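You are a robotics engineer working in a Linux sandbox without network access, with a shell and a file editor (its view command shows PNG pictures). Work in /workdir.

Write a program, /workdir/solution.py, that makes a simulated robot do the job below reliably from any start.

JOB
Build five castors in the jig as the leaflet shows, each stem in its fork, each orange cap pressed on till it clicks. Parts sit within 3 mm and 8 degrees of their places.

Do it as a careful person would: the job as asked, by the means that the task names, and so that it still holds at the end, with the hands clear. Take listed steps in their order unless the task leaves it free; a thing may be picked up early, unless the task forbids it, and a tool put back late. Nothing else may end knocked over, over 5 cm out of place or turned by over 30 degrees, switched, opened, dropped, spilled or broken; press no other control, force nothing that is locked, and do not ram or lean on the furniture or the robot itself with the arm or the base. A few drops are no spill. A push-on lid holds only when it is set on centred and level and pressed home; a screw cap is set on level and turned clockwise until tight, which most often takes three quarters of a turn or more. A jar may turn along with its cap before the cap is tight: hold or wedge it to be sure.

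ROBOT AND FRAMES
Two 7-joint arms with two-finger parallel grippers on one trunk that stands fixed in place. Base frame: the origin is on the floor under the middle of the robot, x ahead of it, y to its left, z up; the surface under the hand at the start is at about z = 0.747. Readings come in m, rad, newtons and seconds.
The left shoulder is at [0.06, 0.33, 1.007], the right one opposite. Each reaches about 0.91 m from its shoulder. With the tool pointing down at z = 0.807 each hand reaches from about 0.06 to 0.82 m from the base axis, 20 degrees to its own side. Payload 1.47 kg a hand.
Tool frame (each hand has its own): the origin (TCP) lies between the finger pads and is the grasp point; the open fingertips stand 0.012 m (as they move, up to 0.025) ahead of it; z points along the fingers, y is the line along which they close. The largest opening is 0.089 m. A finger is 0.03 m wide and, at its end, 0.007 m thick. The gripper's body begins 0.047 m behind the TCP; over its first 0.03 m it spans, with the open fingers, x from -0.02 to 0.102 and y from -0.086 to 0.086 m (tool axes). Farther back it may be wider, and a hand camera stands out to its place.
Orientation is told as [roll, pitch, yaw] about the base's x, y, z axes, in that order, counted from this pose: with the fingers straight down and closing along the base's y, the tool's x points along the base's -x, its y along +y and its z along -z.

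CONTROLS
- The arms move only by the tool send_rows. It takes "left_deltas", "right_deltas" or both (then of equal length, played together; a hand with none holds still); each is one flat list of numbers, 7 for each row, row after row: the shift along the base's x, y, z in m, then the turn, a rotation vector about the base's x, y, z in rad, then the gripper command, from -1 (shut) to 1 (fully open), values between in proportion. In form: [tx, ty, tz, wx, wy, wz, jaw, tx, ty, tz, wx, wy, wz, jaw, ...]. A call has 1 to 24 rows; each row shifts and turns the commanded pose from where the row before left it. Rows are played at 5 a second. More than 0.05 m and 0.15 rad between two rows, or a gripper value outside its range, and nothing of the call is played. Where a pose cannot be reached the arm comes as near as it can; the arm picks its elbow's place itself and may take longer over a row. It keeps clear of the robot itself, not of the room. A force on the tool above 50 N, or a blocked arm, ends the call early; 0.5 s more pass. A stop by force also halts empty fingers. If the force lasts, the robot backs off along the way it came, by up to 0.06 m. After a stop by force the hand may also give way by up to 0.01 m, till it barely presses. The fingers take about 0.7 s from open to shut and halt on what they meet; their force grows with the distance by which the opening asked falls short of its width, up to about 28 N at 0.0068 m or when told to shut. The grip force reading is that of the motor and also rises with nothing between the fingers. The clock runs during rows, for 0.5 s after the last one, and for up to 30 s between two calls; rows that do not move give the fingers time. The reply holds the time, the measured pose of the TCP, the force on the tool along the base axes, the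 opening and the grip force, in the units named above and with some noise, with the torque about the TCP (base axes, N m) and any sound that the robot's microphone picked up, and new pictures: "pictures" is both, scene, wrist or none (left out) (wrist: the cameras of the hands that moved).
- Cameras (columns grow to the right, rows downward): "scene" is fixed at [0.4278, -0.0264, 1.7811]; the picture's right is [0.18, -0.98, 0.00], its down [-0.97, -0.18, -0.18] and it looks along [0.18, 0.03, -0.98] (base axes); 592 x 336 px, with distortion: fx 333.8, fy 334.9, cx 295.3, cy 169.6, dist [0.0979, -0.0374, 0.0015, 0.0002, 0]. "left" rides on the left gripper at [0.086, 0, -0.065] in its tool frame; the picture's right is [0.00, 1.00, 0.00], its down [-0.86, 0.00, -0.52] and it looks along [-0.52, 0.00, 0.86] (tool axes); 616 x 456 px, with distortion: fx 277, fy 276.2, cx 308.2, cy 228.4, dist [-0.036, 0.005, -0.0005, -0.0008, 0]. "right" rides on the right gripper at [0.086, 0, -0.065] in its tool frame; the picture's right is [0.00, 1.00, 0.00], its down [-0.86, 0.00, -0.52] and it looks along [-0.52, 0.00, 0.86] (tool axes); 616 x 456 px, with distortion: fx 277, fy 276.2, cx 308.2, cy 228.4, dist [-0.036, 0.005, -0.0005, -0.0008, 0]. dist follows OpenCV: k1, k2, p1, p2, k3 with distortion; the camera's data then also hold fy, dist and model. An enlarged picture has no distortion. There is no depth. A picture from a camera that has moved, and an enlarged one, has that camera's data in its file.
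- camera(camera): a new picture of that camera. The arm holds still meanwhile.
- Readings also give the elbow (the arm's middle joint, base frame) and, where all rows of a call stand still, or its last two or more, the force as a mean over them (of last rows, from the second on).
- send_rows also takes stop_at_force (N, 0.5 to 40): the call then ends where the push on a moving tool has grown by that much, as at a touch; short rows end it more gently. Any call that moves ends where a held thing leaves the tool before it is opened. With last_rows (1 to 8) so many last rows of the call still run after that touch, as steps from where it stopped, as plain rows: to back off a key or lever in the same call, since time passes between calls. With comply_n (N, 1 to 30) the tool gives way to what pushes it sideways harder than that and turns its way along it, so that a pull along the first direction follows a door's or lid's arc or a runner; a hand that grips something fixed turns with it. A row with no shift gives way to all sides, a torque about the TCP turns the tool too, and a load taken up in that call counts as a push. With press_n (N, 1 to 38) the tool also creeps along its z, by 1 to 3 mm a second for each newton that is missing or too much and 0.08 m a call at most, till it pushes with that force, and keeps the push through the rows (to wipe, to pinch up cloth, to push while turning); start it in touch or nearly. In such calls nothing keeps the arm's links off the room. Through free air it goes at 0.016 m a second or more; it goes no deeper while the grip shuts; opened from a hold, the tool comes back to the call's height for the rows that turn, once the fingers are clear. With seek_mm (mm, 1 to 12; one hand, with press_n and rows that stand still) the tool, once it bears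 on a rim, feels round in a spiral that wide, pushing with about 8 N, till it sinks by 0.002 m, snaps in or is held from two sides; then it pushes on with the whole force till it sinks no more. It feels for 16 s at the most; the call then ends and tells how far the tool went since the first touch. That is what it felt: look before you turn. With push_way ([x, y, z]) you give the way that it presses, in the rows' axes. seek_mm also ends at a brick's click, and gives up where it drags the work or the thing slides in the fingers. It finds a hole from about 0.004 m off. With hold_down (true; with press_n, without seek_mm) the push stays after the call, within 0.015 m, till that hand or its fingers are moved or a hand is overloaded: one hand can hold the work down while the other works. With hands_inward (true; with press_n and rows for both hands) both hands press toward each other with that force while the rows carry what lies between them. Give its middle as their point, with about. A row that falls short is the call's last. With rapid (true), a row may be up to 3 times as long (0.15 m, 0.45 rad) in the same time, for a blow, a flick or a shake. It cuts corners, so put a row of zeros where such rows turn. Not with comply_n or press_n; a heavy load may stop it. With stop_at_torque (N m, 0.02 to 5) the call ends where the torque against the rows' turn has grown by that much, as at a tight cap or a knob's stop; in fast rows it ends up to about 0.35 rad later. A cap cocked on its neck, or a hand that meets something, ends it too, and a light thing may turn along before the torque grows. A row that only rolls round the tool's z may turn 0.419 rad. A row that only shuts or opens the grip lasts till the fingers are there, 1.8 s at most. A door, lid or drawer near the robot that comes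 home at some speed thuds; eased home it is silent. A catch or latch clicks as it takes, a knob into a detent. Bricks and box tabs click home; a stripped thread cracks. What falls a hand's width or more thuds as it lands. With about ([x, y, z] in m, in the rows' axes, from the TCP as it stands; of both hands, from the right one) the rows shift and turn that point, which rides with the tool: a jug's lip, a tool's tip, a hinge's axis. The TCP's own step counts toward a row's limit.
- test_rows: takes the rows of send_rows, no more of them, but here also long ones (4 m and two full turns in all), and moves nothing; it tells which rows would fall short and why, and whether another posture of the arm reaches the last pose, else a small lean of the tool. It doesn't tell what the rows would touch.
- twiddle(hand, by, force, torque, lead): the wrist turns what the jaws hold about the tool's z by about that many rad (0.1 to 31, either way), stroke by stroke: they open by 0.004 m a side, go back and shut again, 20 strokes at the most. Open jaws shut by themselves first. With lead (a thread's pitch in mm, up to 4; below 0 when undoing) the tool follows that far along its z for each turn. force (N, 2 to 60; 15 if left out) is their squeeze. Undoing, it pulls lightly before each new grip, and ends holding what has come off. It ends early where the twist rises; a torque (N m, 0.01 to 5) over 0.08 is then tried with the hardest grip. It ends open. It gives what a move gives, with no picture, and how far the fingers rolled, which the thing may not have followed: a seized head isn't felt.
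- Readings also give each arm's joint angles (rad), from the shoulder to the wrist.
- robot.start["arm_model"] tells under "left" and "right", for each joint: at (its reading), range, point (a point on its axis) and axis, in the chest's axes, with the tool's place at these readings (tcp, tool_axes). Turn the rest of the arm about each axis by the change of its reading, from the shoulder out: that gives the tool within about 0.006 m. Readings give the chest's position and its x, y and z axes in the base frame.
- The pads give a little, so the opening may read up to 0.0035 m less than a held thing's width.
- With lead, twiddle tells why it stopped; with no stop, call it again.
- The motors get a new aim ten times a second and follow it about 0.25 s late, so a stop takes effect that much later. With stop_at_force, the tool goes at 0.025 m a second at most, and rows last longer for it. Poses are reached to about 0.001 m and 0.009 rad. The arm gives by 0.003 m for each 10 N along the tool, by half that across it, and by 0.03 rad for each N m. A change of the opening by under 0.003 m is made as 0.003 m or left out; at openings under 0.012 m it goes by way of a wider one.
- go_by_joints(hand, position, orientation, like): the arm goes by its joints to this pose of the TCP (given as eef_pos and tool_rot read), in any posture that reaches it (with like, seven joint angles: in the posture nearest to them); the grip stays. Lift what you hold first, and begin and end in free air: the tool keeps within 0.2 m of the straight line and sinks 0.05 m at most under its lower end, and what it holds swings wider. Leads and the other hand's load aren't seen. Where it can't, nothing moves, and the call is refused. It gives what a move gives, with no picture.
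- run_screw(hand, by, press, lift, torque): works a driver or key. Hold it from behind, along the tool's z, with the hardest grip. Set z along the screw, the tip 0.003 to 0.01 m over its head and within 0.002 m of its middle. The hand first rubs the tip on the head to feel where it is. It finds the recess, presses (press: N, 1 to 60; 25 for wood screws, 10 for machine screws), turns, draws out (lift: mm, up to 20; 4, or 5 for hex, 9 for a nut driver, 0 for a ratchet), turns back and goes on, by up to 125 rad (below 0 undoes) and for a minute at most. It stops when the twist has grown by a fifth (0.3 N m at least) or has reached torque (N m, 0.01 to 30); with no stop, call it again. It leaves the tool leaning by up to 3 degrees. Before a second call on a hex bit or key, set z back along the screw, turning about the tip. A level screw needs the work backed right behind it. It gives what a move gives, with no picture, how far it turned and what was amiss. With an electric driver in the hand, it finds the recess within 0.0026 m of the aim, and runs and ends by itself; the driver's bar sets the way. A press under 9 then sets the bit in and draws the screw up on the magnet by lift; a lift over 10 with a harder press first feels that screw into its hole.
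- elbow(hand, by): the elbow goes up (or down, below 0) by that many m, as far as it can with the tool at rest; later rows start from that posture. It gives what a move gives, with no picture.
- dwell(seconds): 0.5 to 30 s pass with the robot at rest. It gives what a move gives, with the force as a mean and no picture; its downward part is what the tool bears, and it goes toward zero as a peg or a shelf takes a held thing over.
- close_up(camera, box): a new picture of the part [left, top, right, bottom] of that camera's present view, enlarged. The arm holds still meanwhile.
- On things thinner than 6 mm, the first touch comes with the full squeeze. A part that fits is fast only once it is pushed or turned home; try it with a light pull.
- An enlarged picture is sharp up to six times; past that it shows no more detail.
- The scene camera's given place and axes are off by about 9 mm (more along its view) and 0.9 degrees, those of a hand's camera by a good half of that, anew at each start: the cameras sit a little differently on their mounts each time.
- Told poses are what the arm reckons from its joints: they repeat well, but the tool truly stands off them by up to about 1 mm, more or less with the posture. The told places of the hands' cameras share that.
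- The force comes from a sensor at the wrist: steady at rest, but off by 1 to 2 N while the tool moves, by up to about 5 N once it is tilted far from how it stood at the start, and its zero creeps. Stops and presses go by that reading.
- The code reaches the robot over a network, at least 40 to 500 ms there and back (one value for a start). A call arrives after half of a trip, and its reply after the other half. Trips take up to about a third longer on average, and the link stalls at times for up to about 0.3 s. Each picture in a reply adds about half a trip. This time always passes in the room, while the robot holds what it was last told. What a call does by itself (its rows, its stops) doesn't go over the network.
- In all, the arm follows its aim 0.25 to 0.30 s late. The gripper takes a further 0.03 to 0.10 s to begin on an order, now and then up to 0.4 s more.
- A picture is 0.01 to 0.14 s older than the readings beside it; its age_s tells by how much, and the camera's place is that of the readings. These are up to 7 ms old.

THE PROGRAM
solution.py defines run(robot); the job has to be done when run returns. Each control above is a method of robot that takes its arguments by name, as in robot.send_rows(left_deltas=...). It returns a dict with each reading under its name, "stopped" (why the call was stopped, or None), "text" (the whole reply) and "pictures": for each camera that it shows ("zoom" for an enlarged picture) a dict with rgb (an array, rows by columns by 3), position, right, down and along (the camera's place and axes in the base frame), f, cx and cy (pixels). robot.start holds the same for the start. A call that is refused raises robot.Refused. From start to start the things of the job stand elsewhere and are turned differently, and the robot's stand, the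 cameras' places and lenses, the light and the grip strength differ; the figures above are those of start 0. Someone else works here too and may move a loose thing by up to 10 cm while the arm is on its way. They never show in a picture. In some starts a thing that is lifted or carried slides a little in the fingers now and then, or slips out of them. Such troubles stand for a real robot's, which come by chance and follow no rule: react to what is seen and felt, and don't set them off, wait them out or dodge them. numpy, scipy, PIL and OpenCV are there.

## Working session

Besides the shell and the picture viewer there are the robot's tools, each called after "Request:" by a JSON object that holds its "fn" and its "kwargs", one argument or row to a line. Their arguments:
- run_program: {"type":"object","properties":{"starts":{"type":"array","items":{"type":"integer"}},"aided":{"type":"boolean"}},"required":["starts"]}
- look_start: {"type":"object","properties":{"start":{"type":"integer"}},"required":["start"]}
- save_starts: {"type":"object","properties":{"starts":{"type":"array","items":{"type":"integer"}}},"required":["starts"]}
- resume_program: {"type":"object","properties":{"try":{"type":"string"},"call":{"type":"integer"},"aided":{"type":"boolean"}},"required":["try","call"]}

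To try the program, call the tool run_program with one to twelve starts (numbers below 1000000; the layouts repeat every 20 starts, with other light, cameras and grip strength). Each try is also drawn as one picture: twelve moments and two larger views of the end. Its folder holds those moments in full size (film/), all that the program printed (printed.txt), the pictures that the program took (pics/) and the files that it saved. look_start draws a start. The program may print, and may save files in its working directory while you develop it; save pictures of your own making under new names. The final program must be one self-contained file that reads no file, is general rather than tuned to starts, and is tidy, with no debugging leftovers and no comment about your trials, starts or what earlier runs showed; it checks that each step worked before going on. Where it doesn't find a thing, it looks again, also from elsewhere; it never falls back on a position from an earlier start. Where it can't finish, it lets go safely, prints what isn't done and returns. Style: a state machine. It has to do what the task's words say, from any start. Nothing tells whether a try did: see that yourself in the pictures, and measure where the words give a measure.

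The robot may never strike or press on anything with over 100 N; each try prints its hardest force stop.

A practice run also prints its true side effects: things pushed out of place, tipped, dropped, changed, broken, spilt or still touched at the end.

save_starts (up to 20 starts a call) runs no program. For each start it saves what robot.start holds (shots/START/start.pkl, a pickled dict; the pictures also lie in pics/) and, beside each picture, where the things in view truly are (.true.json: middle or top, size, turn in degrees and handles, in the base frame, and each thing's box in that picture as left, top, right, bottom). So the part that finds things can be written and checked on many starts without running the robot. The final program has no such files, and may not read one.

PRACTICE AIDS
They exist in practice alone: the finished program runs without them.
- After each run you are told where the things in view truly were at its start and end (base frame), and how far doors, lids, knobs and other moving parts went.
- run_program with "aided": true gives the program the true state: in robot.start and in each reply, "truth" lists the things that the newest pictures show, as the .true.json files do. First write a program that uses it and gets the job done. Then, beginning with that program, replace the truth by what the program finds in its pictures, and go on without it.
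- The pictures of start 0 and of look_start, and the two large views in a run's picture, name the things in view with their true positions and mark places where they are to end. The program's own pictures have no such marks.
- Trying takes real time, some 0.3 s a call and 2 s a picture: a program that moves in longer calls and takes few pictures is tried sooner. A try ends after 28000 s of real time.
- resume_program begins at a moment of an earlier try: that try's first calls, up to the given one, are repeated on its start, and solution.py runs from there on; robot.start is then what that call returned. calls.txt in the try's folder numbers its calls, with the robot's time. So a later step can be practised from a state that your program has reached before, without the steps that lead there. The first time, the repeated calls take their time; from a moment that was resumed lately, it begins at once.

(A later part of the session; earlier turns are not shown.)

```bash
cd /workdir && ls dev runs && wc -l dev/p*.py && cat dev/p1_geometry.py dev/p2_vision.py
```

```text
dev:
base.py
build.sh
cal006.pkl
cam.py
e1.py
e2.py
e3.py
e4.py
e5.py
harness.py
m1.py
m2.py
m3.py
m4.py
m5.py
m6.py
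m7.py
mont.py
old1
p1_geometry.py
p2_vision.py
p3_find.py
p4_arm.py
p5_plan.py
p6_job.py
rbuild.py
show.py
t1.py
t10.py
t11.py
t12.py
t13.py
t14.py
t2.py
t3.py
t4.py
t5.py
t6.py
t7.py
t8.py
t9.py
trace.py
util.py
xbuild.sh
xl.npy
xr.npy

runs:
002_start0
003_start0
004_start0
005_start0
006_start1
006_start15
006_start16
006_start5
006_start6
006_start8
007_start0
008_start21
008_start22
008_start23
009_start24
009_start25
009_start26
009_start27
009_start28
009_start29
009_start30
009_start31
010_start24
011_start29
  263 dev/p1_geometry.py
  219 dev/p2_vision.py
  194 dev/p3_find.py
  134 dev/p4_arm.py
   86 dev/p5_plan.py
  471 dev/p6_job.py
 1367 total
"""Builds five twin-wheel castors in the jig, in the order of the leaflet:
axle wheels into the rings, bodies on the axles, plain wheels, then the caps."""
import math
from dataclasses import dataclass
from enum import Enum, auto

import cv2
import numpy as np
from scipy import ndimage
from scipy.optimize import least_squares
from scipy.spatial.transform import Rotation

# ---------------------------------------------------------------------------
# Geometry
# ---------------------------------------------------------------------------

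MM = 0.001
UP = np.array([0.0, 0.0, 1.0])
TOOL_DOWN = np.diag([-1.0, 1.0, -1.0])


def turn(vector):
    return Rotation.from_rotvec(vector).as_matrix()


def wrap(angle, period=2 * math.pi):
    return (angle + period / 2) % period - period / 2


def distance(a, b):
    """How far two points lie apart as seen from above."""
    return np.linalg.norm(np.subtract(a, b)[..., :2], axis=-1)


def angle_between(a, b):
    return math.acos(np.clip(a @ b, -1, 1))


def heading(angle):
    return np.array([math.cos(angle), math.sin(angle), 0.0])


def tool_axes(yaw, lean):
    """The tool turned about the vertical, its fingers leaning away from the camera."""
    return turn(UP * yaw) @ turn([0, -lean, 0]) @ TOOL_DOWN


@dataclass
class Pose:
    p: np.ndarray
    R: np.ndarray

    @staticmethod
    def level(p, yaw=0.0):
        return Pose(np.array(p, float), turn(UP * yaw))

    def __call__(self, points):
        return np.asarray(points) @ self.R.T + self.p

    def __matmul__(self, other):
        return Pose(self(other.p), self.R @ other.R)

    def inverse(self):
        return Pose(-self.R.T @ self.p, self.R.T)

    def moved(self, twist):
        """Shifted by twist[:3] and turned about its own origin by twist[3:]."""
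        return Pose(self.p + twist[:3], turn(twist[3:]) @ self.R)

    def twist_to(self, other):
        return np.r_[other.p - self.p, Rotation.from_matrix(other.R @ self.R.T).as_rotvec()]

    def raised(self, height):
        return Pose(self.p + UP * height, self.R)

    def stepped(self, x=0.0, y=0.0, z=0.0):
        """Shifted along its own axes."""
        return Pose(self([x, y, z]), self.R)

    @property
    def yaw(self):
        return math.atan2(self.R[1, 0] - self.R[0, 1], self.R[0, 0] + self.R[1, 1])

    @property
    def tilt(self):
        return angle_between(self.R[:, 2], UP)


# ---------------------------------------------------------------------------
# Shapes of the parts (mm; origin in the middle of the part, z along the axle)
# ---------------------------------------------------------------------------

GREY, BLUE, ORANGE = range(3)


@dataclass
class Outline:
    """A convex solid, or a loop on a face; sign tells whether its inside is higher
    (1) or lower (-1) in the picture's channel than its outside, or either (0)."""
    points: np.ndarray
    channel: int = GREY
    sign: int = -1
    face: np.ndarray = None
    hole: bool = False


def loop(radius, z, count=40, start=0.0, end=360.0):
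    a = np.radians(np.linspace(start, end, count, endpoint=end - start < 360))
    return np.stack([radius * np.cos(a), radius * np.sin(a), np.full(count, z)], 1) * MM


def lathe(*profile):
    return np.vstack([loop(radius, z) for radius, z in profile])


def along_stem(*profile):
    return lathe(*profile)[:, [2, 0, 1]] + STEM_OFFSET


def prism(corners, half):
    return np.array([(x, y, z) for x, y in corners for z in (-half, half)]) * MM


def arc(radii, half, start, end):
    return np.vstack([loop(r, z, 5, start, end) for r in radii for z in (-half, half)])


STEM_OFFSET = np.array([0, -17.8, 0]) * MM

TYRE = Outline(lathe((23.3, -8), (24.7, -6.5), (25, 0), (24.7, 6.5), (23.3, 8)), sign=0)
WHEEL_FACES = [Outline(loop(21.4, 8), face=UP), Outline(loop(21.4, -8), face=-UP)]
AXLE = Outline(lathe((4, 8), (4, 48.4), (3.4, 49)), sign=0)
PLAIN_WHEEL_SHAPE = [TYRE, *WHEEL_FACES]
AXLE_WHEEL_SHAPE = [TYRE, AXLE, *WHEEL_FACES]
BODY_SHAPE = [
    Outline(lathe((21.8, -5.5), (21.8, 5.5))),
    Outline(prism([(0, -21.9), (19.4, -24.8), (30, -24.5), (30, -7), (27, -3), (0, 0)], 5.4)),
    Outline(along_stem((4, 16), (8.1, 20), (8.1, 40))),
    Outline(along_stem((5.5, 40), (5.5, 61), (4, 62.5)), sign=0),
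    *(Outline(arc((27, 29.3), 16.6, a, a + 21.6)) for a in (-8.6, 13, 34.5, 56)),
    Outline(np.vstack([arc((27,), 5.5, -8.6, 77.6), arc((0,), 5.5, 0, 0)])),
]
CAP_SHAPE = [Outline(lathe((11, -5.3), (11, 2.5), (8.85, 4.8)), ORANGE, 1)]
RING_SHAPE = [Outline(lathe((29.5, 0), (29.5, 5.6)), BLUE, 1),
              *(Outline(loop(r, z), BLUE, -1, UP, hole=True) for r, z in ((25.4, 0), (25.4, 3.7), (27.2, 5.6)))]
FORK_SHAPE = [Outline(prism([(46.5, -29.5), (54.5, -29.5), (54.5, -6.5), (46.5, -6.5)], 14.5) + UP * 0.0145, BLUE, 1)]
PEG_SHAPE = [Outline(lathe((7, -19), (7, -9), (3, 6))),
             Outline(prism([(46, -25), (54, -25), (54, -11), (46, -11)], 6.5) - UP * 0.012)]

# The jig's frame lies on its plate, amid the five rings, with x along the stems.
RINGS = np.array([(-42, -85, 0), (-42, 0, 0), (-42, 85, 0), (63, -42.5, 0), (63, 42.5, 0)]) * MM
BOARD_BELOW_PLATE = 0.004


def points_of(shape):
    return np.vstack([outline.points for outline in shape])


# ---------------------------------------------------------------------------
# The gripper, and the ways in which it can hold each part
# ---------------------------------------------------------------------------

ALL_YAWS = np.radians(np.arange(0, 360, 8))
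LEANS = (0, 0.08, 0.16, -0.16, 0.22, 0.28, -0.28, 0.34, 0.42, 0.5)


def fingertip(gap):
    """How far the fingertips stand ahead of the TCP; they swing on 55 mm links."""
    return math.sqrt(0.055 ** 2 - (gap / 2 - 0.0089) ** 2) - 0.030


def gripper_boxes(gap):
    """Lowest and highest corners, in the tool's frame, of the camera, the wrist, the palm and the fingers."""
    tip, pad = fingertip(gap), gap / 2
    boxes = [((0.024, -0.045, -0.1), (0.102, 0.045, -0.047)), ((-0.055, -0.055, -0.25), (0.055, 0.055, -0.1)),
             ((-0.03, -0.09, -0.1), (0.024, 0.09, -0.045))]
    for side in (-1, 1):
        for inner, outer, back, front in ((0, 0.008, 0.045, 0), (0, 0.016, 0.045, 0.014), (0.002, 0.045, 0.09, 0.036)):
            boxes.append(((-0.0155, side * (pad + inner), tip - back), (0.0155, side * (pad + outer), tip - front)))
    return np.sort(np.array(boxes), axis=1)


def gripper_points(gap, count=2):
    """A grid of points in each of the gripper's boxes."""
    shares = np.stack(np.meshgrid(*[np.linspace(0, 1, count)] * 3), -1).reshape(-1, 3)
    return np.vstack([low + shares * (high - low) for low, high in gripper_boxes(gap)])


@dataclass(eq=False)
class Grip:
    tool: Pose  # in the part's frame
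    width: float
    opening: float

    @property
    def slant(self):
        """The angle between the fingers and the axle."""
        return math.pi - self.tool.tilt


def grips_from_end(contact, depth, width, opening, yaws=ALL_YAWS, leans=LEANS, flip=0.0):
    """Grips along the axle, with the fingertips reaching past the point of contact by depth."""
    grips = []
    for lean in leans:
        for yaw in yaws:
            axes = turn([flip, 0, 0]) @ tool_axes(yaw, lean)
            tool = Pose(contact, axes).stepped(z=depth - 0.013 * abs(lean) - fingertip(width))
            grips.append(Grip(tool, width, opening))
    return grips


def grips_from_side(contact, depth, width, opening, axis=UP):
    """Grips across a cylinder, from all around it."""
    square = Rotation.align_vectors([axis], [[1, 0, 0]])[0].as_matrix()
    return [Grip(Pose(contact, turn(axis * roll) @ square @ tool_axes(yaw, lean)).stepped(z=depth - fingertip(width)),
                 width, opening)
            for roll in ALL_YAWS for yaw in (0, math.pi) for lean in np.arange(-0.75, 0.8, 0.25)]


@dataclass(eq=False)
class Kind:
    """A sort of part, and how it is handled."""
    name: str
    shape: list
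    rest: float          # height of its origin over the board
    seated: float        # the same over the jig's plate, once it is in place
    travel: float        # how far it slides into its place
    grips: list          # those with which it can be set in
    rescue_grips: list   # those for when it has fallen over
    round: bool = True


ORIGIN = np.zeros(3)
AXLE_WHEEL = Kind('axle wheel', AXLE_WHEEL_SHAPE, rest=0.008, seated=0.008, travel=0.006,
                  grips=grips_from_end(UP * 0.035, 0.015, 0.008, 0.034),
                  rescue_grips=grips_from_side(ORIGIN, 0.008, 0.050, 0.064))
BODY = Kind('body', BODY_SHAPE, rest=0.019, seated=0.025, travel=0.041, round=False,
            grips=grips_from_end(heading(0.61) * 0.0037, 0.0065, 0.051, 0.066,
                                 yaws=np.radians([125, 135, 145, -55, -45, -65])),
            rescue_grips=grips_from_side(STEM_OFFSET + [0.059, 0, 0], 0.004, 0.011, 0.028, axis=heading(0)))
PLAIN_WHEEL = Kind('plain wheel', PLAIN_WHEEL_SHAPE, rest=0.008, seated=0.042, travel=0.023,
                   grips=grips_from_end(ORIGIN, 0.006, 0.050, 0.062),
                   rescue_grips=grips_from_side(ORIGIN, 0.006, 0.050, 0.064))
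CAP = Kind('cap', CAP_SHAPE, rest=0.0053, seated=0.0555, travel=0.007,
           grips=grips_from_end(ORIGIN, 0.0038, 0.022, 0.036),
           rescue_grips=grips_from_side(ORIGIN, 0.003, 0.022, 0.036)
           + grips_from_end(ORIGIN, -0.002, 0.022, 0.036, leans=(0,), flip=math.pi))
LEAFLET = (AXLE_WHEEL, BODY, PLAIN_WHEEL, CAP)


@dataclass(eq=False)
class Part:
    kind: Kind
    pose: Pose
    support: float = 1.0  # the share of its edges that the pictures showed

    @property
    def points(self):
        return self.pose(points_of(self.kind.shape))

    @property
    def figure(self):
        return self.kind.shape, self.pose


# ---------------------------------------------------------------------------
# Seeing
# ---------------------------------------------------------------------------

class View:
    """One picture; that of a hand camera comes with the pose of the tool that carried it."""

    def __init__(self, picture, tool=None, gap=0.0, mount=np.zeros(6)):
        self.tool, self.gap = tool, gap
        axes = np.array([picture['right'], picture['down'], picture['along']], float).T
        self.told = Pose(np.array(picture['position'], float), Rotation.from_matrix(axes).as_matrix())
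        self.focal = np.array([picture['f'], picture.get('fy', picture['f'])])
        self.centre = np.array([picture['cx'], picture['cy']])
        self.dist = np.array(picture.get('dist', np.zeros(5)), float)
        self.remount(mount)
        rgb = cv2.GaussianBlur(np.asarray(picture['rgb'], np.float32), (0, 0), 0.6) + 6
        r, g, b = cv2.split(rgb)
        self.channels = np.stack([(r + g + b) / 3, (b - r) / (b + r), (r - g) / (r + g)])

    def remount(self, mount):
        self.camera = self.told @ Pose(mount[:3], turn(mount[3:]))

    def project(self, points):
        q = (points - self.camera.p) @ self.camera.R
        x, y = np.moveaxis(q[..., :2] / np.maximum(q[..., 2:], 0.005), -1, 0)
        k1, k2, p1, p2, k3 = self.dist
        rr = np.minimum(x * x + y * y, 4)
        gain = 1 + rr * (k1 + rr * (k2 + rr * k3))
        u = x * gain + 2 * p1 * x * y + p2 * (rr + 2 * x * x)
        v = y * gain + 2 * p2 * x * y + p1 * (rr + 2 * y * y)
        return np.stack([u, v], -1) * self.focal + self.centre

    def values(self, channel, pixels):
        index = np.broadcast_to(channel, pixels.shape[:-1])
        return ndimage.map_coordinates(self.channels, [index, pixels[..., 1], pixels[..., 0]],
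                                       order=1, mode='nearest')

    def shows(self, points, margin=6):
        """Which points lie in the picture and are not behind the gripper."""
        pixels = self.project(points)
        size = np.array(self.channels.shape[:0:-1])
        clear = ((pixels > margin) & (pixels < size - margin)).all(-1)
        if self.tool is None:
            return clear
        to_tool = self.tool.inverse()
        eye = to_tool(self.camera.p)
        way = to_tool(points) - eye + 1e-9
        for low, high in gripper_boxes(self.gap)[2:]:
            ta, tb = (low - eye) / way, (high - eye) / way
            enter, leave = np.minimum(ta, tb).max(-1), np.maximum(ta, tb).min(-1)
            clear &= (enter > leave) | (enter > 1.15) | (leave < 0)
        return clear

    def plan(self, channel, low, high, z, step, screens=()):
        """The picture laid out on the level plane at z, and where it shows that plane."""
        x, y = np.meshgrid(np.arange(low[0], high[0], step), np.arange(low[1], high[1], step), indexing='ij')
        points = np.stack([x, y, np.full_like(x, z)], -1)
        pixels, shown = self.project(points), self.shows(points)
        for polygon in silhouettes(self, screens):
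            shown &= ~inside(polygon, pixels, 3.0)
        return self.values(channel, pixels), shown


def hull_of(pixels):
    return cv2.convexHull(pixels.astype(np.float32), returnPoints=False)[:, 0]


def sides_of(polygon):
    """Length and outward normal of each side of a convex polygon."""
    side = np.roll(polygon, -1, 0) - polygon
    length = np.linalg.norm(side, axis=1) + 1e-9
    normal = np.stack([side[:, 1], -side[:, 0]], 1) / length[:, None]
    return length, normal * np.sign(np.sum((polygon - polygon.mean(0)) * normal))


def inside(polygon, pixels, margin):
    normal = sides_of(polygon)[1]
    return (pixels @ normal.T - (polygon * normal).sum(1) < margin).all(-1)


def silhouettes(view, things):
    """The polygons that things, given as (shape, pose), cover in the picture."""
    pixels = [view.project(pose(o.points)) for shape, pose in things for o in shape if o.face is None]
    return [p[hull_of(p)] for p in pixels]


class Edges:
    """Points along the edges that a shape should show in a view."""

    def __init__(self, view, shape, pose, screens=(), spacing=3.0):
        self.view = view
        eye = pose.inverse()(view.camera.p)
        drawn = [o for o in shape if o.face is None or o.face @ (eye - o.points[0]) > 0.02]
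        pixels = [view.project(pose(o.points)) for o in drawn]
        hulls = [hull_of(p) for p in pixels]
        solids = {k: pixels[k][hulls[k]] for k, o in enumerate(drawn) if o.face is None}
        covered = silhouettes(view, screens)
        columns = []
        for k, outline in enumerate(drawn):
            corners = outline.points[hulls[k]]
            length, normal = sides_of(pixels[k][hulls[k]])
            run = np.r_[0, np.cumsum(length)]
            at = np.linspace(0, run[-1], int(np.clip(run[-1] / spacing, 12, 150)), endpoint=False)
            side = np.searchsorted(run, at, 'right') - 1
            share = ((at - run[side]) / length[side])[:, None]
            points = corners[side] * (1 - share) + np.roll(corners, -1, 0)[side] * share
            spots = view.project(pose(points))
            keep = view.shows(pose(points))
            for j, polygon in solids.items():
                if j != k and (drawn[j] is AXLE or (outline.face is None and outline is not AXLE)):
                    keep &= ~inside(polygon, spots, 1.0)
            for j, other in enumerate(drawn):
                if j != k and outline.hole and other.hole:
                    keep &= inside(pixels[j][hulls[j]], spots, 0.0)
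            for polygon in covered:
                keep &= ~inside(polygon, spots, 3.0)
            count = keep.sum()
            columns.append((points[keep], normal[side][keep], np.full(count, outline.channel),
                            np.full(count, outline.sign), np.full(count, k)))
        self.points, self.normals, self.channel, self.sign, self.outline = map(np.concatenate, zip(*columns))

    def contrast(self, pixels, reach):
        """The step across each edge, in the sense expected, and its strength, 1 being a clear edge.
        A change of tint adds to the strength, as it tells a thing from a shadow."""
        extra = (slice(None),) + (None,) * (pixels.ndim - 2)
        offset, channel, sign = self.normals[extra] * reach, self.channel[extra], self.sign[extra]
        inner, outer = self.view.values(channel, pixels - offset), self.view.values(channel, pixels + offset)
        step = np.where(sign == 0, np.abs(inner - outer), sign * (inner - outer))
        tint = np.abs(self.view.values(BLUE, pixels - offset) - self.view.values(BLUE, pixels + offset)) * (step > 0)
        return step, np.where(channel == GREY, step / (0.12 * (inner + outer)) + tint / 0.1, step / 0.1)

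    def match(self, pose, twists, reach):
        """How well the picture agrees with the shape when it is moved by each twist (0 to 1)."""
        points = np.einsum('kij,nj->nki', turn(twists[:, 3:]), self.points @ pose.R.T) + pose.p + twists[:, :3]
        weight = np.where(self.sign == 0, 0.4, 1.0)
        return weight @ np.tanh(self.contrast(self.view.project(points), reach)[1] / 3) / max(weight.sum(), 8)

    def snap(self, pose, width):
        """Finds the true edge within width pixels of each point."""
        steps = np.arange(-width - 0.5, width + 0.6, 0.5)
        pixels = self.view.project(pose(self.points))
        step, strength = self.contrast(pixels[:, None] + steps[:, None] * self.normals[:, None], 1.0)
        peak = (step[:, 1:-1] >= step[:, :-2]) & (step[:, 1:-1] >= step[:, 2:])
        merit = peak * np.minimum(strength[:, 1:-1], 2.5) * np.exp(-0.5 * (steps[1:-1] / width) ** 2)
        best, row = np.argmax(merit, 1) + 1, np.arange(len(pixels))
        before, top, after = (step[row, best + k] for k in (-1, 0, 1))
        self.offset = steps[best] + 0.25 * (before - after) / np.minimum(before - 2 * top + after, -1e-9)
        self.offset = np.clip(self.offset, -width - 1, width + 1)
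        self.target = pixels + self.offset[:, None] * self.normals
        self.found = merit[row, best - 1] > 0.25
        self.weight = self.found * np.minimum(strength[row, best], 1) * np.where(self.sign == 0, 0.6, 1)
        return self

    def misfit(self, pose):
        return self.weight * ((self.view.project(pose(self.points)) - self.target) * self.normals).sum(1)


@dataclass
class Fit:
    pose: Pose
    support: float
    count: int


def fit(views, shape, pose, freedom, screens=(), widths=(5, 3, 2, 2)):
    """Moves the shape along the twists in freedom, each as long as the pose may
    well be off, till its edges lie on those of the pictures."""
    start, freedom = pose, np.array(freedom, float)
    amount = np.zeros(len(freedom))
    for width in widths:
        edges = [Edges(view, shape, pose, screens).snap(pose, width) for view in views]

        def misfit(x):
            trial = start.moved(x @ freedom)
            return np.concatenate([e.misfit(trial) for e in edges] + [0.3 * x])

        amount = least_squares(misfit, amount, loss='cauchy', f_scale=width / 5, max_nfev=12).x
        pose = start.moved(amount @ freedom)
    edges = [Edges(view, shape, pose, screens).snap(pose, widths[-1]) for view in views]
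    good = np.concatenate([e.found & (np.abs(e.offset) < 0.6 * widths[-1]) for e in edges])
    weight = np.concatenate([np.where(e.sign == 0, 0.4, 1.0) for e in edges])
    return Fit(pose, float(weight @ good / max(weight.sum(), 15)), len(good))


def scan(view, shape, pose, freedom, counts, screens=(), reach=2.5):
    """The best of a grid of poses that spans each twist of freedom both ways, and its match."""
    axes = np.meshgrid(*(np.linspace(-1, 1, n) for n in counts), indexing='ij')
    twists = np.stack([a.ravel() for a in axes], 1) @ np.array(freedom, float)
    match = Edges(view, shape, pose, screens, spacing=2 * reach).match(pose, twists, reach)
    return pose.moved(twists[np.argmax(match)]), float(match.max())


def wander(views, shape, pose, freedom, screens=()):
    """Closes in on the best pose by trying ever smaller random twists, and gives its match."""
    random = np.random.default_rng(0)
    for spread, reach in ((1, 5), (1, 4), (0.6, 4), (0.5, 3), (0.3, 3), (0.2, 2)):
        twists = random.normal(0, spread, (300, len(freedom))) @ np.array(freedom)
        twists[0] = 0
        match = np.mean([Edges(view, shape, pose, screens, spacing=7).match(pose, twists, reach) for view in views], 0)
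        pose = pose.moved(twists[np.argsort(match)[-4:]].mean(0))
    return pose, float(match.max())


def shift(way, length):
    return np.r_[np.asarray(way) * length, 0, 0, 0]


def spin(axis, angle):
    return np.r_[0, 0, 0, np.asarray(axis) * angle]


def on_plane(length):
    return [shift([1, 0, 0], length), shift([0, 1, 0], length)]


def in_space(length):
    return on_plane(length) + [shift(UP, length)]
```

```bash
cd /workdir && cat dev/p3_find.py dev/p4_arm.py
```

```text
# ---------------------------------------------------------------------------
# Finding the jig and the parts
# ---------------------------------------------------------------------------

SURE, LIKELY = 0.7, 0.6
AXLE_SEEN = 0.33


def find_jig(view, near, span, heights):
    """The pose at which the five blue rings match the picture best, if they do."""
    step, half = 0.003, 42
    low = near - span - half * step
    grid = np.stack(np.meshgrid(*[np.arange(-half, half + 1) * step] * 2, indexing='ij'), -1)
    best, found = 0.3, None
    for z in heights:
        blue, shown = view.plan(BLUE, low, near + span + half * step, z, step)
        blue = np.clip(blue - ndimage.grey_opening(blue, 7), 0, 0.25) * shown
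        blue = cv2.GaussianBlur(blue.astype(np.float32), (0, 0), 1)
        for yaw in np.radians(np.arange(0, 360, 4)):
            centres = Pose.level([0, 0, 0], yaw)(RINGS)[:, :2]
            radius = np.linalg.norm(grid[:, :, None] - centres, axis=-1).min(-1)
            template = np.exp(-0.5 * ((radius - 0.028) / 0.004) ** 2).astype(np.float32)
            match = cv2.matchTemplate(blue, template, cv2.TM_CCOEFF_NORMED)
            cell = np.unravel_index(np.argmax(match), match.shape)
            if match[cell] > best:
                best, found = match[cell], Pose.level([*(low[:2] + (np.array(cell) + half) * step), z], yaw)
    return found


def calibrate(views, jig):
    """The camera's true place on its mount and the jig's pose, from several views of the rings,
    with the share of the rings' edges that they explain."""
    pattern = [Outline(RING_SHAPE[0].points + ring, BLUE, 1) for ring in RINGS]
    seen = []
    for view in views:
        rough = scan(view, pattern, jig, on_plane(0.016) + [shift(UP, 0.012)], (17, 17, 7))[0]
        seen.append([fit([view], RING_SHAPE, rough @ Pose.level(ring), in_space(0.003)).pose for ring in RINGS])

    def unpack(x):
        for view in views:
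            view.remount(x[:6])
        pose = jig.moved(np.r_[x[6:9], UP * x[9]])
        return pose, [pose @ Pose.level(ring) for ring in RINGS]

    def misfit(x):
        rings = unpack(x)[1]
        return np.concatenate([e.misfit(rings[k]) + e.weight * e.sign * x[10] for k, e in edges] + [20 * x[:10]])

    x = np.zeros(11)
    for width, scale in ((2, 5.0), (3, 0.6), (2, 0.4), (2, 0.4)):
        edges = [(k, Edges(view, RING_SHAPE, ring, spacing=5).snap(ring, width))
                 for view, rings in zip(views, seen) for k, ring in enumerate(rings)]
        x = least_squares(misfit, x, loss='cauchy', f_scale=scale, x_scale=[MM] * 10 + [0.1]).x
        pose, rings = unpack(x)
        seen = [rings] * len(views)
    return x[:6], pose, np.concatenate([e.found & (np.abs(e.offset) < 1.2) for _, e in edges]).mean()


def blobs(view, kind, near, span, level, screens=()):
    """Where the picture shows something of a part's colour and size, the plainest first."""
    step = 0.002
    channel, radius, z = (ORANGE, 0.011, level + 0.008) if kind is CAP else (GREY, 0.021, level + 0.018)
    image, shown = view.plan(channel, near - span, near + span, z, step, screens)
    if channel == GREY:
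        image = -np.log(image) / 2.5

    def blurred(size):
        return (ndimage.gaussian_filter(image * shown, size * radius / step)
                / (ndimage.gaussian_filter(shown * 1.0, size * radius / step) + 0.02))

    image = image - np.median(image[shown]) if shown.any() else image
    relief = (blurred(0.55) - blurred(1.4)) * shown
    peaks = (relief == ndimage.maximum_filter(relief, int(radius / step) * 2 + 1)) & (relief > 0.06)
    cells = sorted(np.argwhere(peaks), key=lambda cell: -relief[tuple(cell)])
    return [np.r_[near[:2] - span + cell * step, z] for cell in cells]


def has_axle(view, pose):
    """How clearly an axle stands out from a wheel."""
    heights = np.arange(0.012, 0.047, 0.002)
    across = np.cross(pose.R[:, 2], pose.p - view.camera.p)
    across /= np.linalg.norm(across) + 1e-9
    line = pose(np.outer(heights, UP))
    seen = view.shows(line)
    grey = view.values(GREY, view.project(line[:, None] + np.outer([-6.5, -2.5, 0, 2.5, 6.5], across) * MM))
    step = np.abs(np.log(grey[:, [1, 3]] / grey[:, [0, 4]])).sum(1)
    return float(np.median(step[seen])) if seen.any() else 0.0


def swivel(kind, pose, angle):
    return [] if kind.round else [spin(pose.R[:, 2], angle)]


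def any_way(kind, pose, length, angle):
    return in_space(length) + [spin(pose.R[:, 0], angle), spin(pose.R[:, 1], angle)] + swivel(kind, pose, angle)


def refit(views, kind, pose, span, screens=()):
    """Finds a part anew that has kept its height and its tilt, and lies within span of the pose."""
    count = 2 * math.ceil(span / 0.0015) + 1
    twist = swivel(kind, pose, 0.15)
    pose = scan(views[-1], kind.shape, pose, on_plane(span) + twist, (count, count) + (5,) * len(twist), screens)[0]
    result = fit(views, kind.shape, pose, on_plane(0.003) + twist, screens)
    return Part(kind, result.pose, result.support)


def identify(view, spot, level):
    """The wheel or body that explains a dark spot best."""
    wheel = refit([view], PLAIN_WHEEL, Pose.level([*spot[:2], level + PLAIN_WHEEL.rest]), 0.016)
    if has_axle(view, wheel.pose) > AXLE_SEEN:
        wheel = refit([view], AXLE_WHEEL, wheel.pose, 0.0015)
    if wheel.support > 0.78:
        return wheel
    trials = [Pose.level([*spot[:2], level + BODY.rest], yaw).stepped(x=-0.012)
              for yaw in np.radians(np.arange(0, 360, 15))]
    matches = sorted((scan(view, BODY_SHAPE, trial, on_plane(0.027), (19, 19), reach=3) for trial in trials),
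                     key=lambda match: -match[1])
    return max(wheel, *(refit([view], BODY, pose, 0.004) for pose, _ in matches[:2]), key=lambda part: part.support)


def find_parts(view, near, span, level):
    """The parts that the picture shows standing on the level, within span of a point."""
    found = [identify(view, spot, level) for spot in blobs(view, BODY, near, span, level)]
    found += [refit([view], CAP, Pose.level([*spot[:2], level + CAP.rest]), 0.005)
              for spot in blobs(view, CAP, near, span, level)]
    return [part for part in found if part.support > SURE and view.shows(part.points).mean() > 0.85]


def settle(views, kind, pose, level):
    """Fits a part that lies about so to several views; it is taken to stand level,
    and on the given level, where the pictures allow that."""
    free = fit(views, kind.shape, pose, any_way(kind, pose, 0.004, 0.1))
    pose = free.pose
    plumb = UP * np.sign(pose.R[2, 2])
    if angle_between(pose.R[:, 2], plumb) > (0.25 if kind is CAP else 0.07):
        return Part(kind, pose, free.support)
    pose = Pose(pose.p, Rotation.align_vectors([plumb], [pose.R[:, 2]])[0].as_matrix() @ pose.R)
    result = fit(views, kind.shape, pose, in_space(0.003) + swivel(kind, pose, 0.1))
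    gap = level + kind.rest - result.pose.p[2]
    if abs(gap) < 0.002:
        result = fit(views, kind.shape, result.pose.raised(gap), on_plane(0.003) + swivel(kind, pose, 0.1))
    return Part(kind, result.pose, result.support)


def examine(views, part, level):
    """A known part as closer views show it."""
    kind = part.kind
    pose = refit(views[-1:], kind, part.pose, 0.006).pose
    seen = settle(views, kind, pose, level)
    if seen.support < 0.8:
        pose = wander(views, kind.shape, pose, any_way(kind, pose, 0.003, 0.15))[0]
        seen = max(seen, settle(views, kind, pose, level), key=lambda option: option.support)
    return seen


def postures(kind):
    """Rotations that cover all the ways in which a part may lie."""
    step = math.pi / (6 if kind.round else 4)
    spins = [0] if kind.round else np.radians(np.arange(0, 360, 15))
    for tilt in np.arange(0, (math.pi / 2 if kind is PLAIN_WHEEL else math.pi) + 0.1, step):
        count = max(1, round(2 * math.pi * math.sin(tilt) / step))
        for way in np.linspace(0, 2 * math.pi, count, endpoint=False):
            for angle in spins:
                yield Rotation.from_euler('ZYZ', [way, tilt, angle]).as_matrix()


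def locate(views, kind, spot, floors, level):
    """The likely poses of a part that lies near the spot in any way, on any of the floors."""
    points, trials = points_of(kind.shape), []
    for axes in postures(kind):
        low, high = (points @ axes.T).min(0), (points @ axes.T).max(0)
        for floor in floors:
            pose = Pose(np.r_[spot[:2] - (low + high)[:2] / 2, floor - low[2]], axes)
            trials.append(scan(views[0], kind.shape, pose, on_plane(0.024), (13, 13), reach=4))
    trials = sorted(trials, key=lambda trial: -trial[1])[:16]
    trials = [wander(views, kind.shape, pose, any_way(kind, pose, 0.004, 0.2)) for pose, _ in trials]
    return [settle(views, kind, pose, level) for pose, _ in sorted(trials, key=lambda trial: -trial[1])[:6]]


def track(view, kind, held, search=False):
    """A held part's pose in the tool's frame, as an enlarged picture shows it."""
    x, y, z = view.tool.R.T
    pose = view.tool @ held
    swing = spin(y, 1) + shift(np.cross(y, pose.p - view.tool([0, 0, 0.018])), 1)
    if search:
        ways = [shift(x, 0.006), shift(z, 0.01), 0.25 * swing] + swivel(kind, pose, 0.2)
        pose = scan(view, kind.shape, pose, ways, (7, 13, 7, 5)[:len(ways)], reach=5)[0]
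    ways = [shift(x, 0.0005), shift(y, 0.0003), shift(z, 0.001), 0.005 * swing]
    if not kind.round:
        ways += [spin(pose.R[:, 2], 0.02), spin(x, 0.005)]
    result = fit([view], kind.shape, pose, ways, widths=(8, 5, 3, 3))
    return Part(kind, view.tool.inverse() @ result.pose, result.support)


# ---------------------------------------------------------------------------
# The arms
# ---------------------------------------------------------------------------

FULL_OPENING = 0.0888
STILL = np.zeros(6)


def angles_of(tool):
    return Rotation.from_matrix(tool.R @ TOOL_DOWN).as_euler('xyz')


def axes_of(angles):
    return Rotation.from_euler('xyz', angles).as_matrix() @ TOOL_DOWN


class Arm:
    """One arm with its gripper and its camera."""

    def __init__(self, robot, hand):
        self.robot, self.hand = robot, hand
        self.side = 1 if hand == 'left' else -1
        chest = Pose(np.array(robot.start['chest position']), np.array(robot.start['chest axes']).T)
        self.shoulder = chest(robot.start['arm_model'][hand]['point'][0])
        self.mount = np.zeros(6)  # how the camera sits off its told place
        self.jig = None           # where this arm finds the jig
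        self.opening = FULL_OPENING
        self.clicked = False
        self.read(robot.start)

    def read(self, reply):
        self.tool = Pose(np.array(reply[self.hand + '_eef_pos']), axes_of(reply[self.hand + '_tool_rot']))
        self.gap = reply[self.hand + '_finger_gap']
        self.joints = reply[self.hand + '_joint angles']
        self.stopped = reply['stopped']
        self.clicked |= any(word in str(reply.get('heard')) for word in ('snap', 'click'))

    def bearing(self, point):
        return math.atan2(point[1] - self.shoulder[1], point[0] - self.shoulder[0])

    def roll(self, tool):
        """How far the wrist is turned from its stop, at which the camera faces the shoulder."""
        return (angles_of(tool)[2] - self.bearing(tool.p)) % (2 * math.pi)

    def reaches(self, tool):
        flange = tool.p - 0.2466 * tool.R[:, 2] - self.shoulder
        along = flange @ tool.R[:, 2]
        stretch = math.hypot(math.sqrt(flange @ flange - along ** 2) - 0.076, along)
        return 0.25 < stretch < 0.641 and 0.25 < self.roll(tool) < 2 * math.pi - 0.25

    def is_at(self, target):
        off = self.tool.twist_to(target)
        return np.linalg.norm(off[:3]) < 0.005 and np.linalg.norm(off[3:]) < 0.05

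    def send(self, rows, **options):
        jaw = 2 * self.opening / FULL_OPENING - 1
        for first in range(0, len(rows), 24):
            deltas = [float(value) for row in rows[first:first + 24] for value in (*row, jaw)]
            self.read(self.robot.send_rows(**{self.hand + '_deltas': deltas}, pictures='none', **options))
            if self.stopped:
                return False
        return True

    def move(self, *targets, step=0.04, settle=0, **options):
        """Goes through the poses in straight lines and tells whether it got to the last one."""
        rows = []
        for start, target in zip([self.tool, *targets], targets):
            twist = start.twist_to(target)
            count = math.ceil(max(np.linalg.norm(twist[:3]) / step, np.linalg.norm(twist[3:]) / 0.13, 1))
            rows += [twist / count] * count
        return self.send(rows + [STILL] * settle, **options) and self.is_at(targets[-1])

    def sweep(self, start, target):
        """Poses from start to target on the way round that keeps the wrist off its stop."""
        roll = math.pi + self.side * self.joints[6]
        roll += wrap(self.roll(start) - roll)
        yaw = self.roll(target) + self.bearing(target.p) - roll - self.bearing(start.p)
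        rest = start.moved(spin(UP, yaw)).twist_to(target)
        return [start.moved(spin(UP, share * yaw)).moved(share * rest)
                for share in np.linspace(0, 1, 2 + int(abs(yaw) / 2))]

    def go_by_joints(self, tool, like):
        try:
            self.read(self.robot.go_by_joints(hand=self.hand, position=tool.p.tolist(),
                                              orientation=angles_of(tool).tolist(), like=like))
        except self.robot.Refused:
            return False
        return self.is_at(tool)

    def take_posture(self, tool):
        """Goes to a pose in free air with the elbow up and the wrist clear of its stops."""
        like = [-self.side * self.bearing(tool.p), 0.2, 0, 1.9, 0, 1.2, self.side * (self.roll(tool) - math.pi)]
        return self.go_by_joints(tool, like) or self.move(*self.sweep(self.tool, tool))

    def face_other_hand(self, tool):
        return self.go_by_joints(tool, [0.2, 0.4, 0, 2.0, -1.3, 1.4, 0])

    def set_fingers(self, opening):
        self.opening = opening
        return self.send([STILL])

    def holds(self, grip):
        return abs(self.gap - grip.width) < 0.0035

    def look(self):
        return View(self.robot.camera(camera=self.hand)['pictures'][self.hand], self.tool, self.gap, self.mount)

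    def look_between_fingers(self):
        picture = self.robot.close_up(camera=self.hand, box=[168, 180, 448, 387])['pictures']['zoom']
        return View(picture, self.tool, self.gap, self.mount)

    def viewpoint(self, point, roll, lean, way):
        """The pose in which the camera has the point in the open, above the fingers."""
        yaw = self.bearing(point) + roll
        axes, slant = tool_axes(yaw, lean), 0.38 + lean
        camera = point + way * (math.cos(slant) * UP - math.sin(slant) * heading(yaw))
        return Pose(camera - axes @ [0.086, 0, -0.064], axes)

    def viewpoints(self, point, way, count):
        """Poses within reach that show the point from above and then from sides far apart."""
        options = [self.viewpoint(point, roll, lean, way)
                   for lean in (-0.25, 0, 0.2, 0.35, 0.5) for roll in (1.6, 1.0, 0.4, 2.4, 3.2, 4.0, 5.0, 5.8)]
        options = [tool for tool in options if self.reaches(tool)] or options[-6:-5]
        chosen = options[:1]
        while len(chosen) < count:
            chosen.append(max(options, key=lambda tool: min(
                distance(tool([0.086, 0, -0.064]), other([0.086, 0, -0.064])) for other in chosen)))
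        return chosen[:1] + sorted(chosen[1:], key=self.roll)

    def resting_pose(self):
        bearing = self.side * 0.35
        return Pose(self.shoulder + 0.48 * heading(bearing) - 0.03 * UP, tool_axes(bearing + 0.6, 0))
```

```bash
cd /workdir && cat dev/p5_plan.py
```

```text
# ---------------------------------------------------------------------------
# Choosing grips
# ---------------------------------------------------------------------------

def clearance(points, gap):
    """The least distance between the gripper and points in the tool's frame."""
    low, high = gripper_boxes(gap).transpose(1, 0, 2)
    outside = np.maximum(np.maximum(low - points[:, None], points[:, None] - high), 0)
    return np.linalg.norm(outside, axis=-1).min(initial=1.0)


def slope(tool):
    return angle_between(tool.R[:, 2], -UP)


def effort(arm, tool, gap, obstacles, floor):
    """How awkward a pose is for the arm; infinite if it is out of reach or too tight."""
    if slope(tool) > 0.7 or not (arm.reaches(tool) and arm.reaches(tool.raised(0.08))):
        return math.inf
    near = obstacles[distance(obstacles, tool.p) < 0.13]
    room = clearance(tool.inverse()(np.vstack([near, near - 0.012 * UP])), gap)
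    if room < 0.0005 or tool(gripper_points(gap))[:, 2].min() < floor:
        return math.inf
    return slope(tool) + 0.1 * abs(arm.roll(tool) - 0.5) + 100 * max(0.008 - room, 0)


def picking_effort(arm, part, grip, obstacles):
    return effort(arm, part.pose @ grip.tool, grip.opening, obstacles, part.points[:, 2].min())


def best_placing(arm, goal, held, gap, obstacles):
    """The easiest pose of the tool that brings a held part to its goal, with its effort."""
    tools = [goal.pose @ Pose.level(ORIGIN, yaw) @ held.inverse() for yaw in (ALL_YAWS if goal.kind.round else [0])]
    return min(((effort(arm, tool, gap, obstacles, arm.jig.p[2]), tool) for tool in tools), key=lambda pair: pair[0])


def best_grip(arm, part, grips, obstacles, sequel):
    """The grip that takes the least effort, the sequel's included, with that effort."""
    grips = [grip for grip in grips if slope(part.pose @ grip.tool) < 0.7]
    picks = sorted(((picking_effort(arm, part, grip, obstacles), grip) for grip in grips), key=lambda pair: pair[0])
    least, best = math.inf, None
    for cost, grip in picks[:40]:
        if cost < least:
            cost += sequel(grip)
            if cost < least:
                least, best = cost, grip
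    return least, best


def taking_over(kind, held, gap):
    """The grip with which the other hand can best take a held part by its proper end, if there is one."""
    giver = held.inverse()(gripper_points(gap, 6))
    for back in (0, 0.003):
        grips = [Grip(grip.tool.stepped(z=-back), grip.width, grip.opening) for grip in kind.grips if grip.slant < 0.01]
        rooms = [min(clearance(grip.tool.inverse()(giver), grip.opening),
                     clearance((held @ grip.tool)(gripper_points(grip.opening, 6)), gap)) for grip in grips]
        if max(rooms) > (0.0005 if kind is CAP else 0.004):
            return grips[np.argmax(rooms)]
    return None


def meeting(giver, held, grip, point):
    """The part's pose at which two hands that hold it both point as far down as they can."""
    ways = [held.inverse().R[:, 2], grip.tool.R[:, 2]]
    half = angle_between(*ways) / 2
    inward = np.array([0, -giver.side * math.sin(half), 0])
    wanted = [inward - UP * math.cos(half), -inward - UP * math.cos(half)]
    square = np.cross(*ways) if half < 1.55 else grip.tool.R[:, 1]
    axes = Rotation.align_vectors([*wanted, [giver.side, 0, 0]], [*ways, square / np.linalg.norm(square)])[0]
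    return Pose(point, axes.as_matrix())


def righting(held):
    """The lean of the tool that holds a part the most upright, and the tilt that remains."""
    tilt, lean = min((Pose(ORIGIN, tool_axes(0, lean) @ held.R).tilt, lean) for lean in np.arange(-0.9, 0.41, 0.05))
    return lean, tilt


def rescue_effort(kind, grip):
    """How hard it is to get a part upright that is held in this grip."""
    held = grip.tool.inverse()
    if grip.slant > 1.7 and taking_over(kind, held, grip.width):
        return 2.0
    return 2.0 + 3 * righting(held)[1]
```

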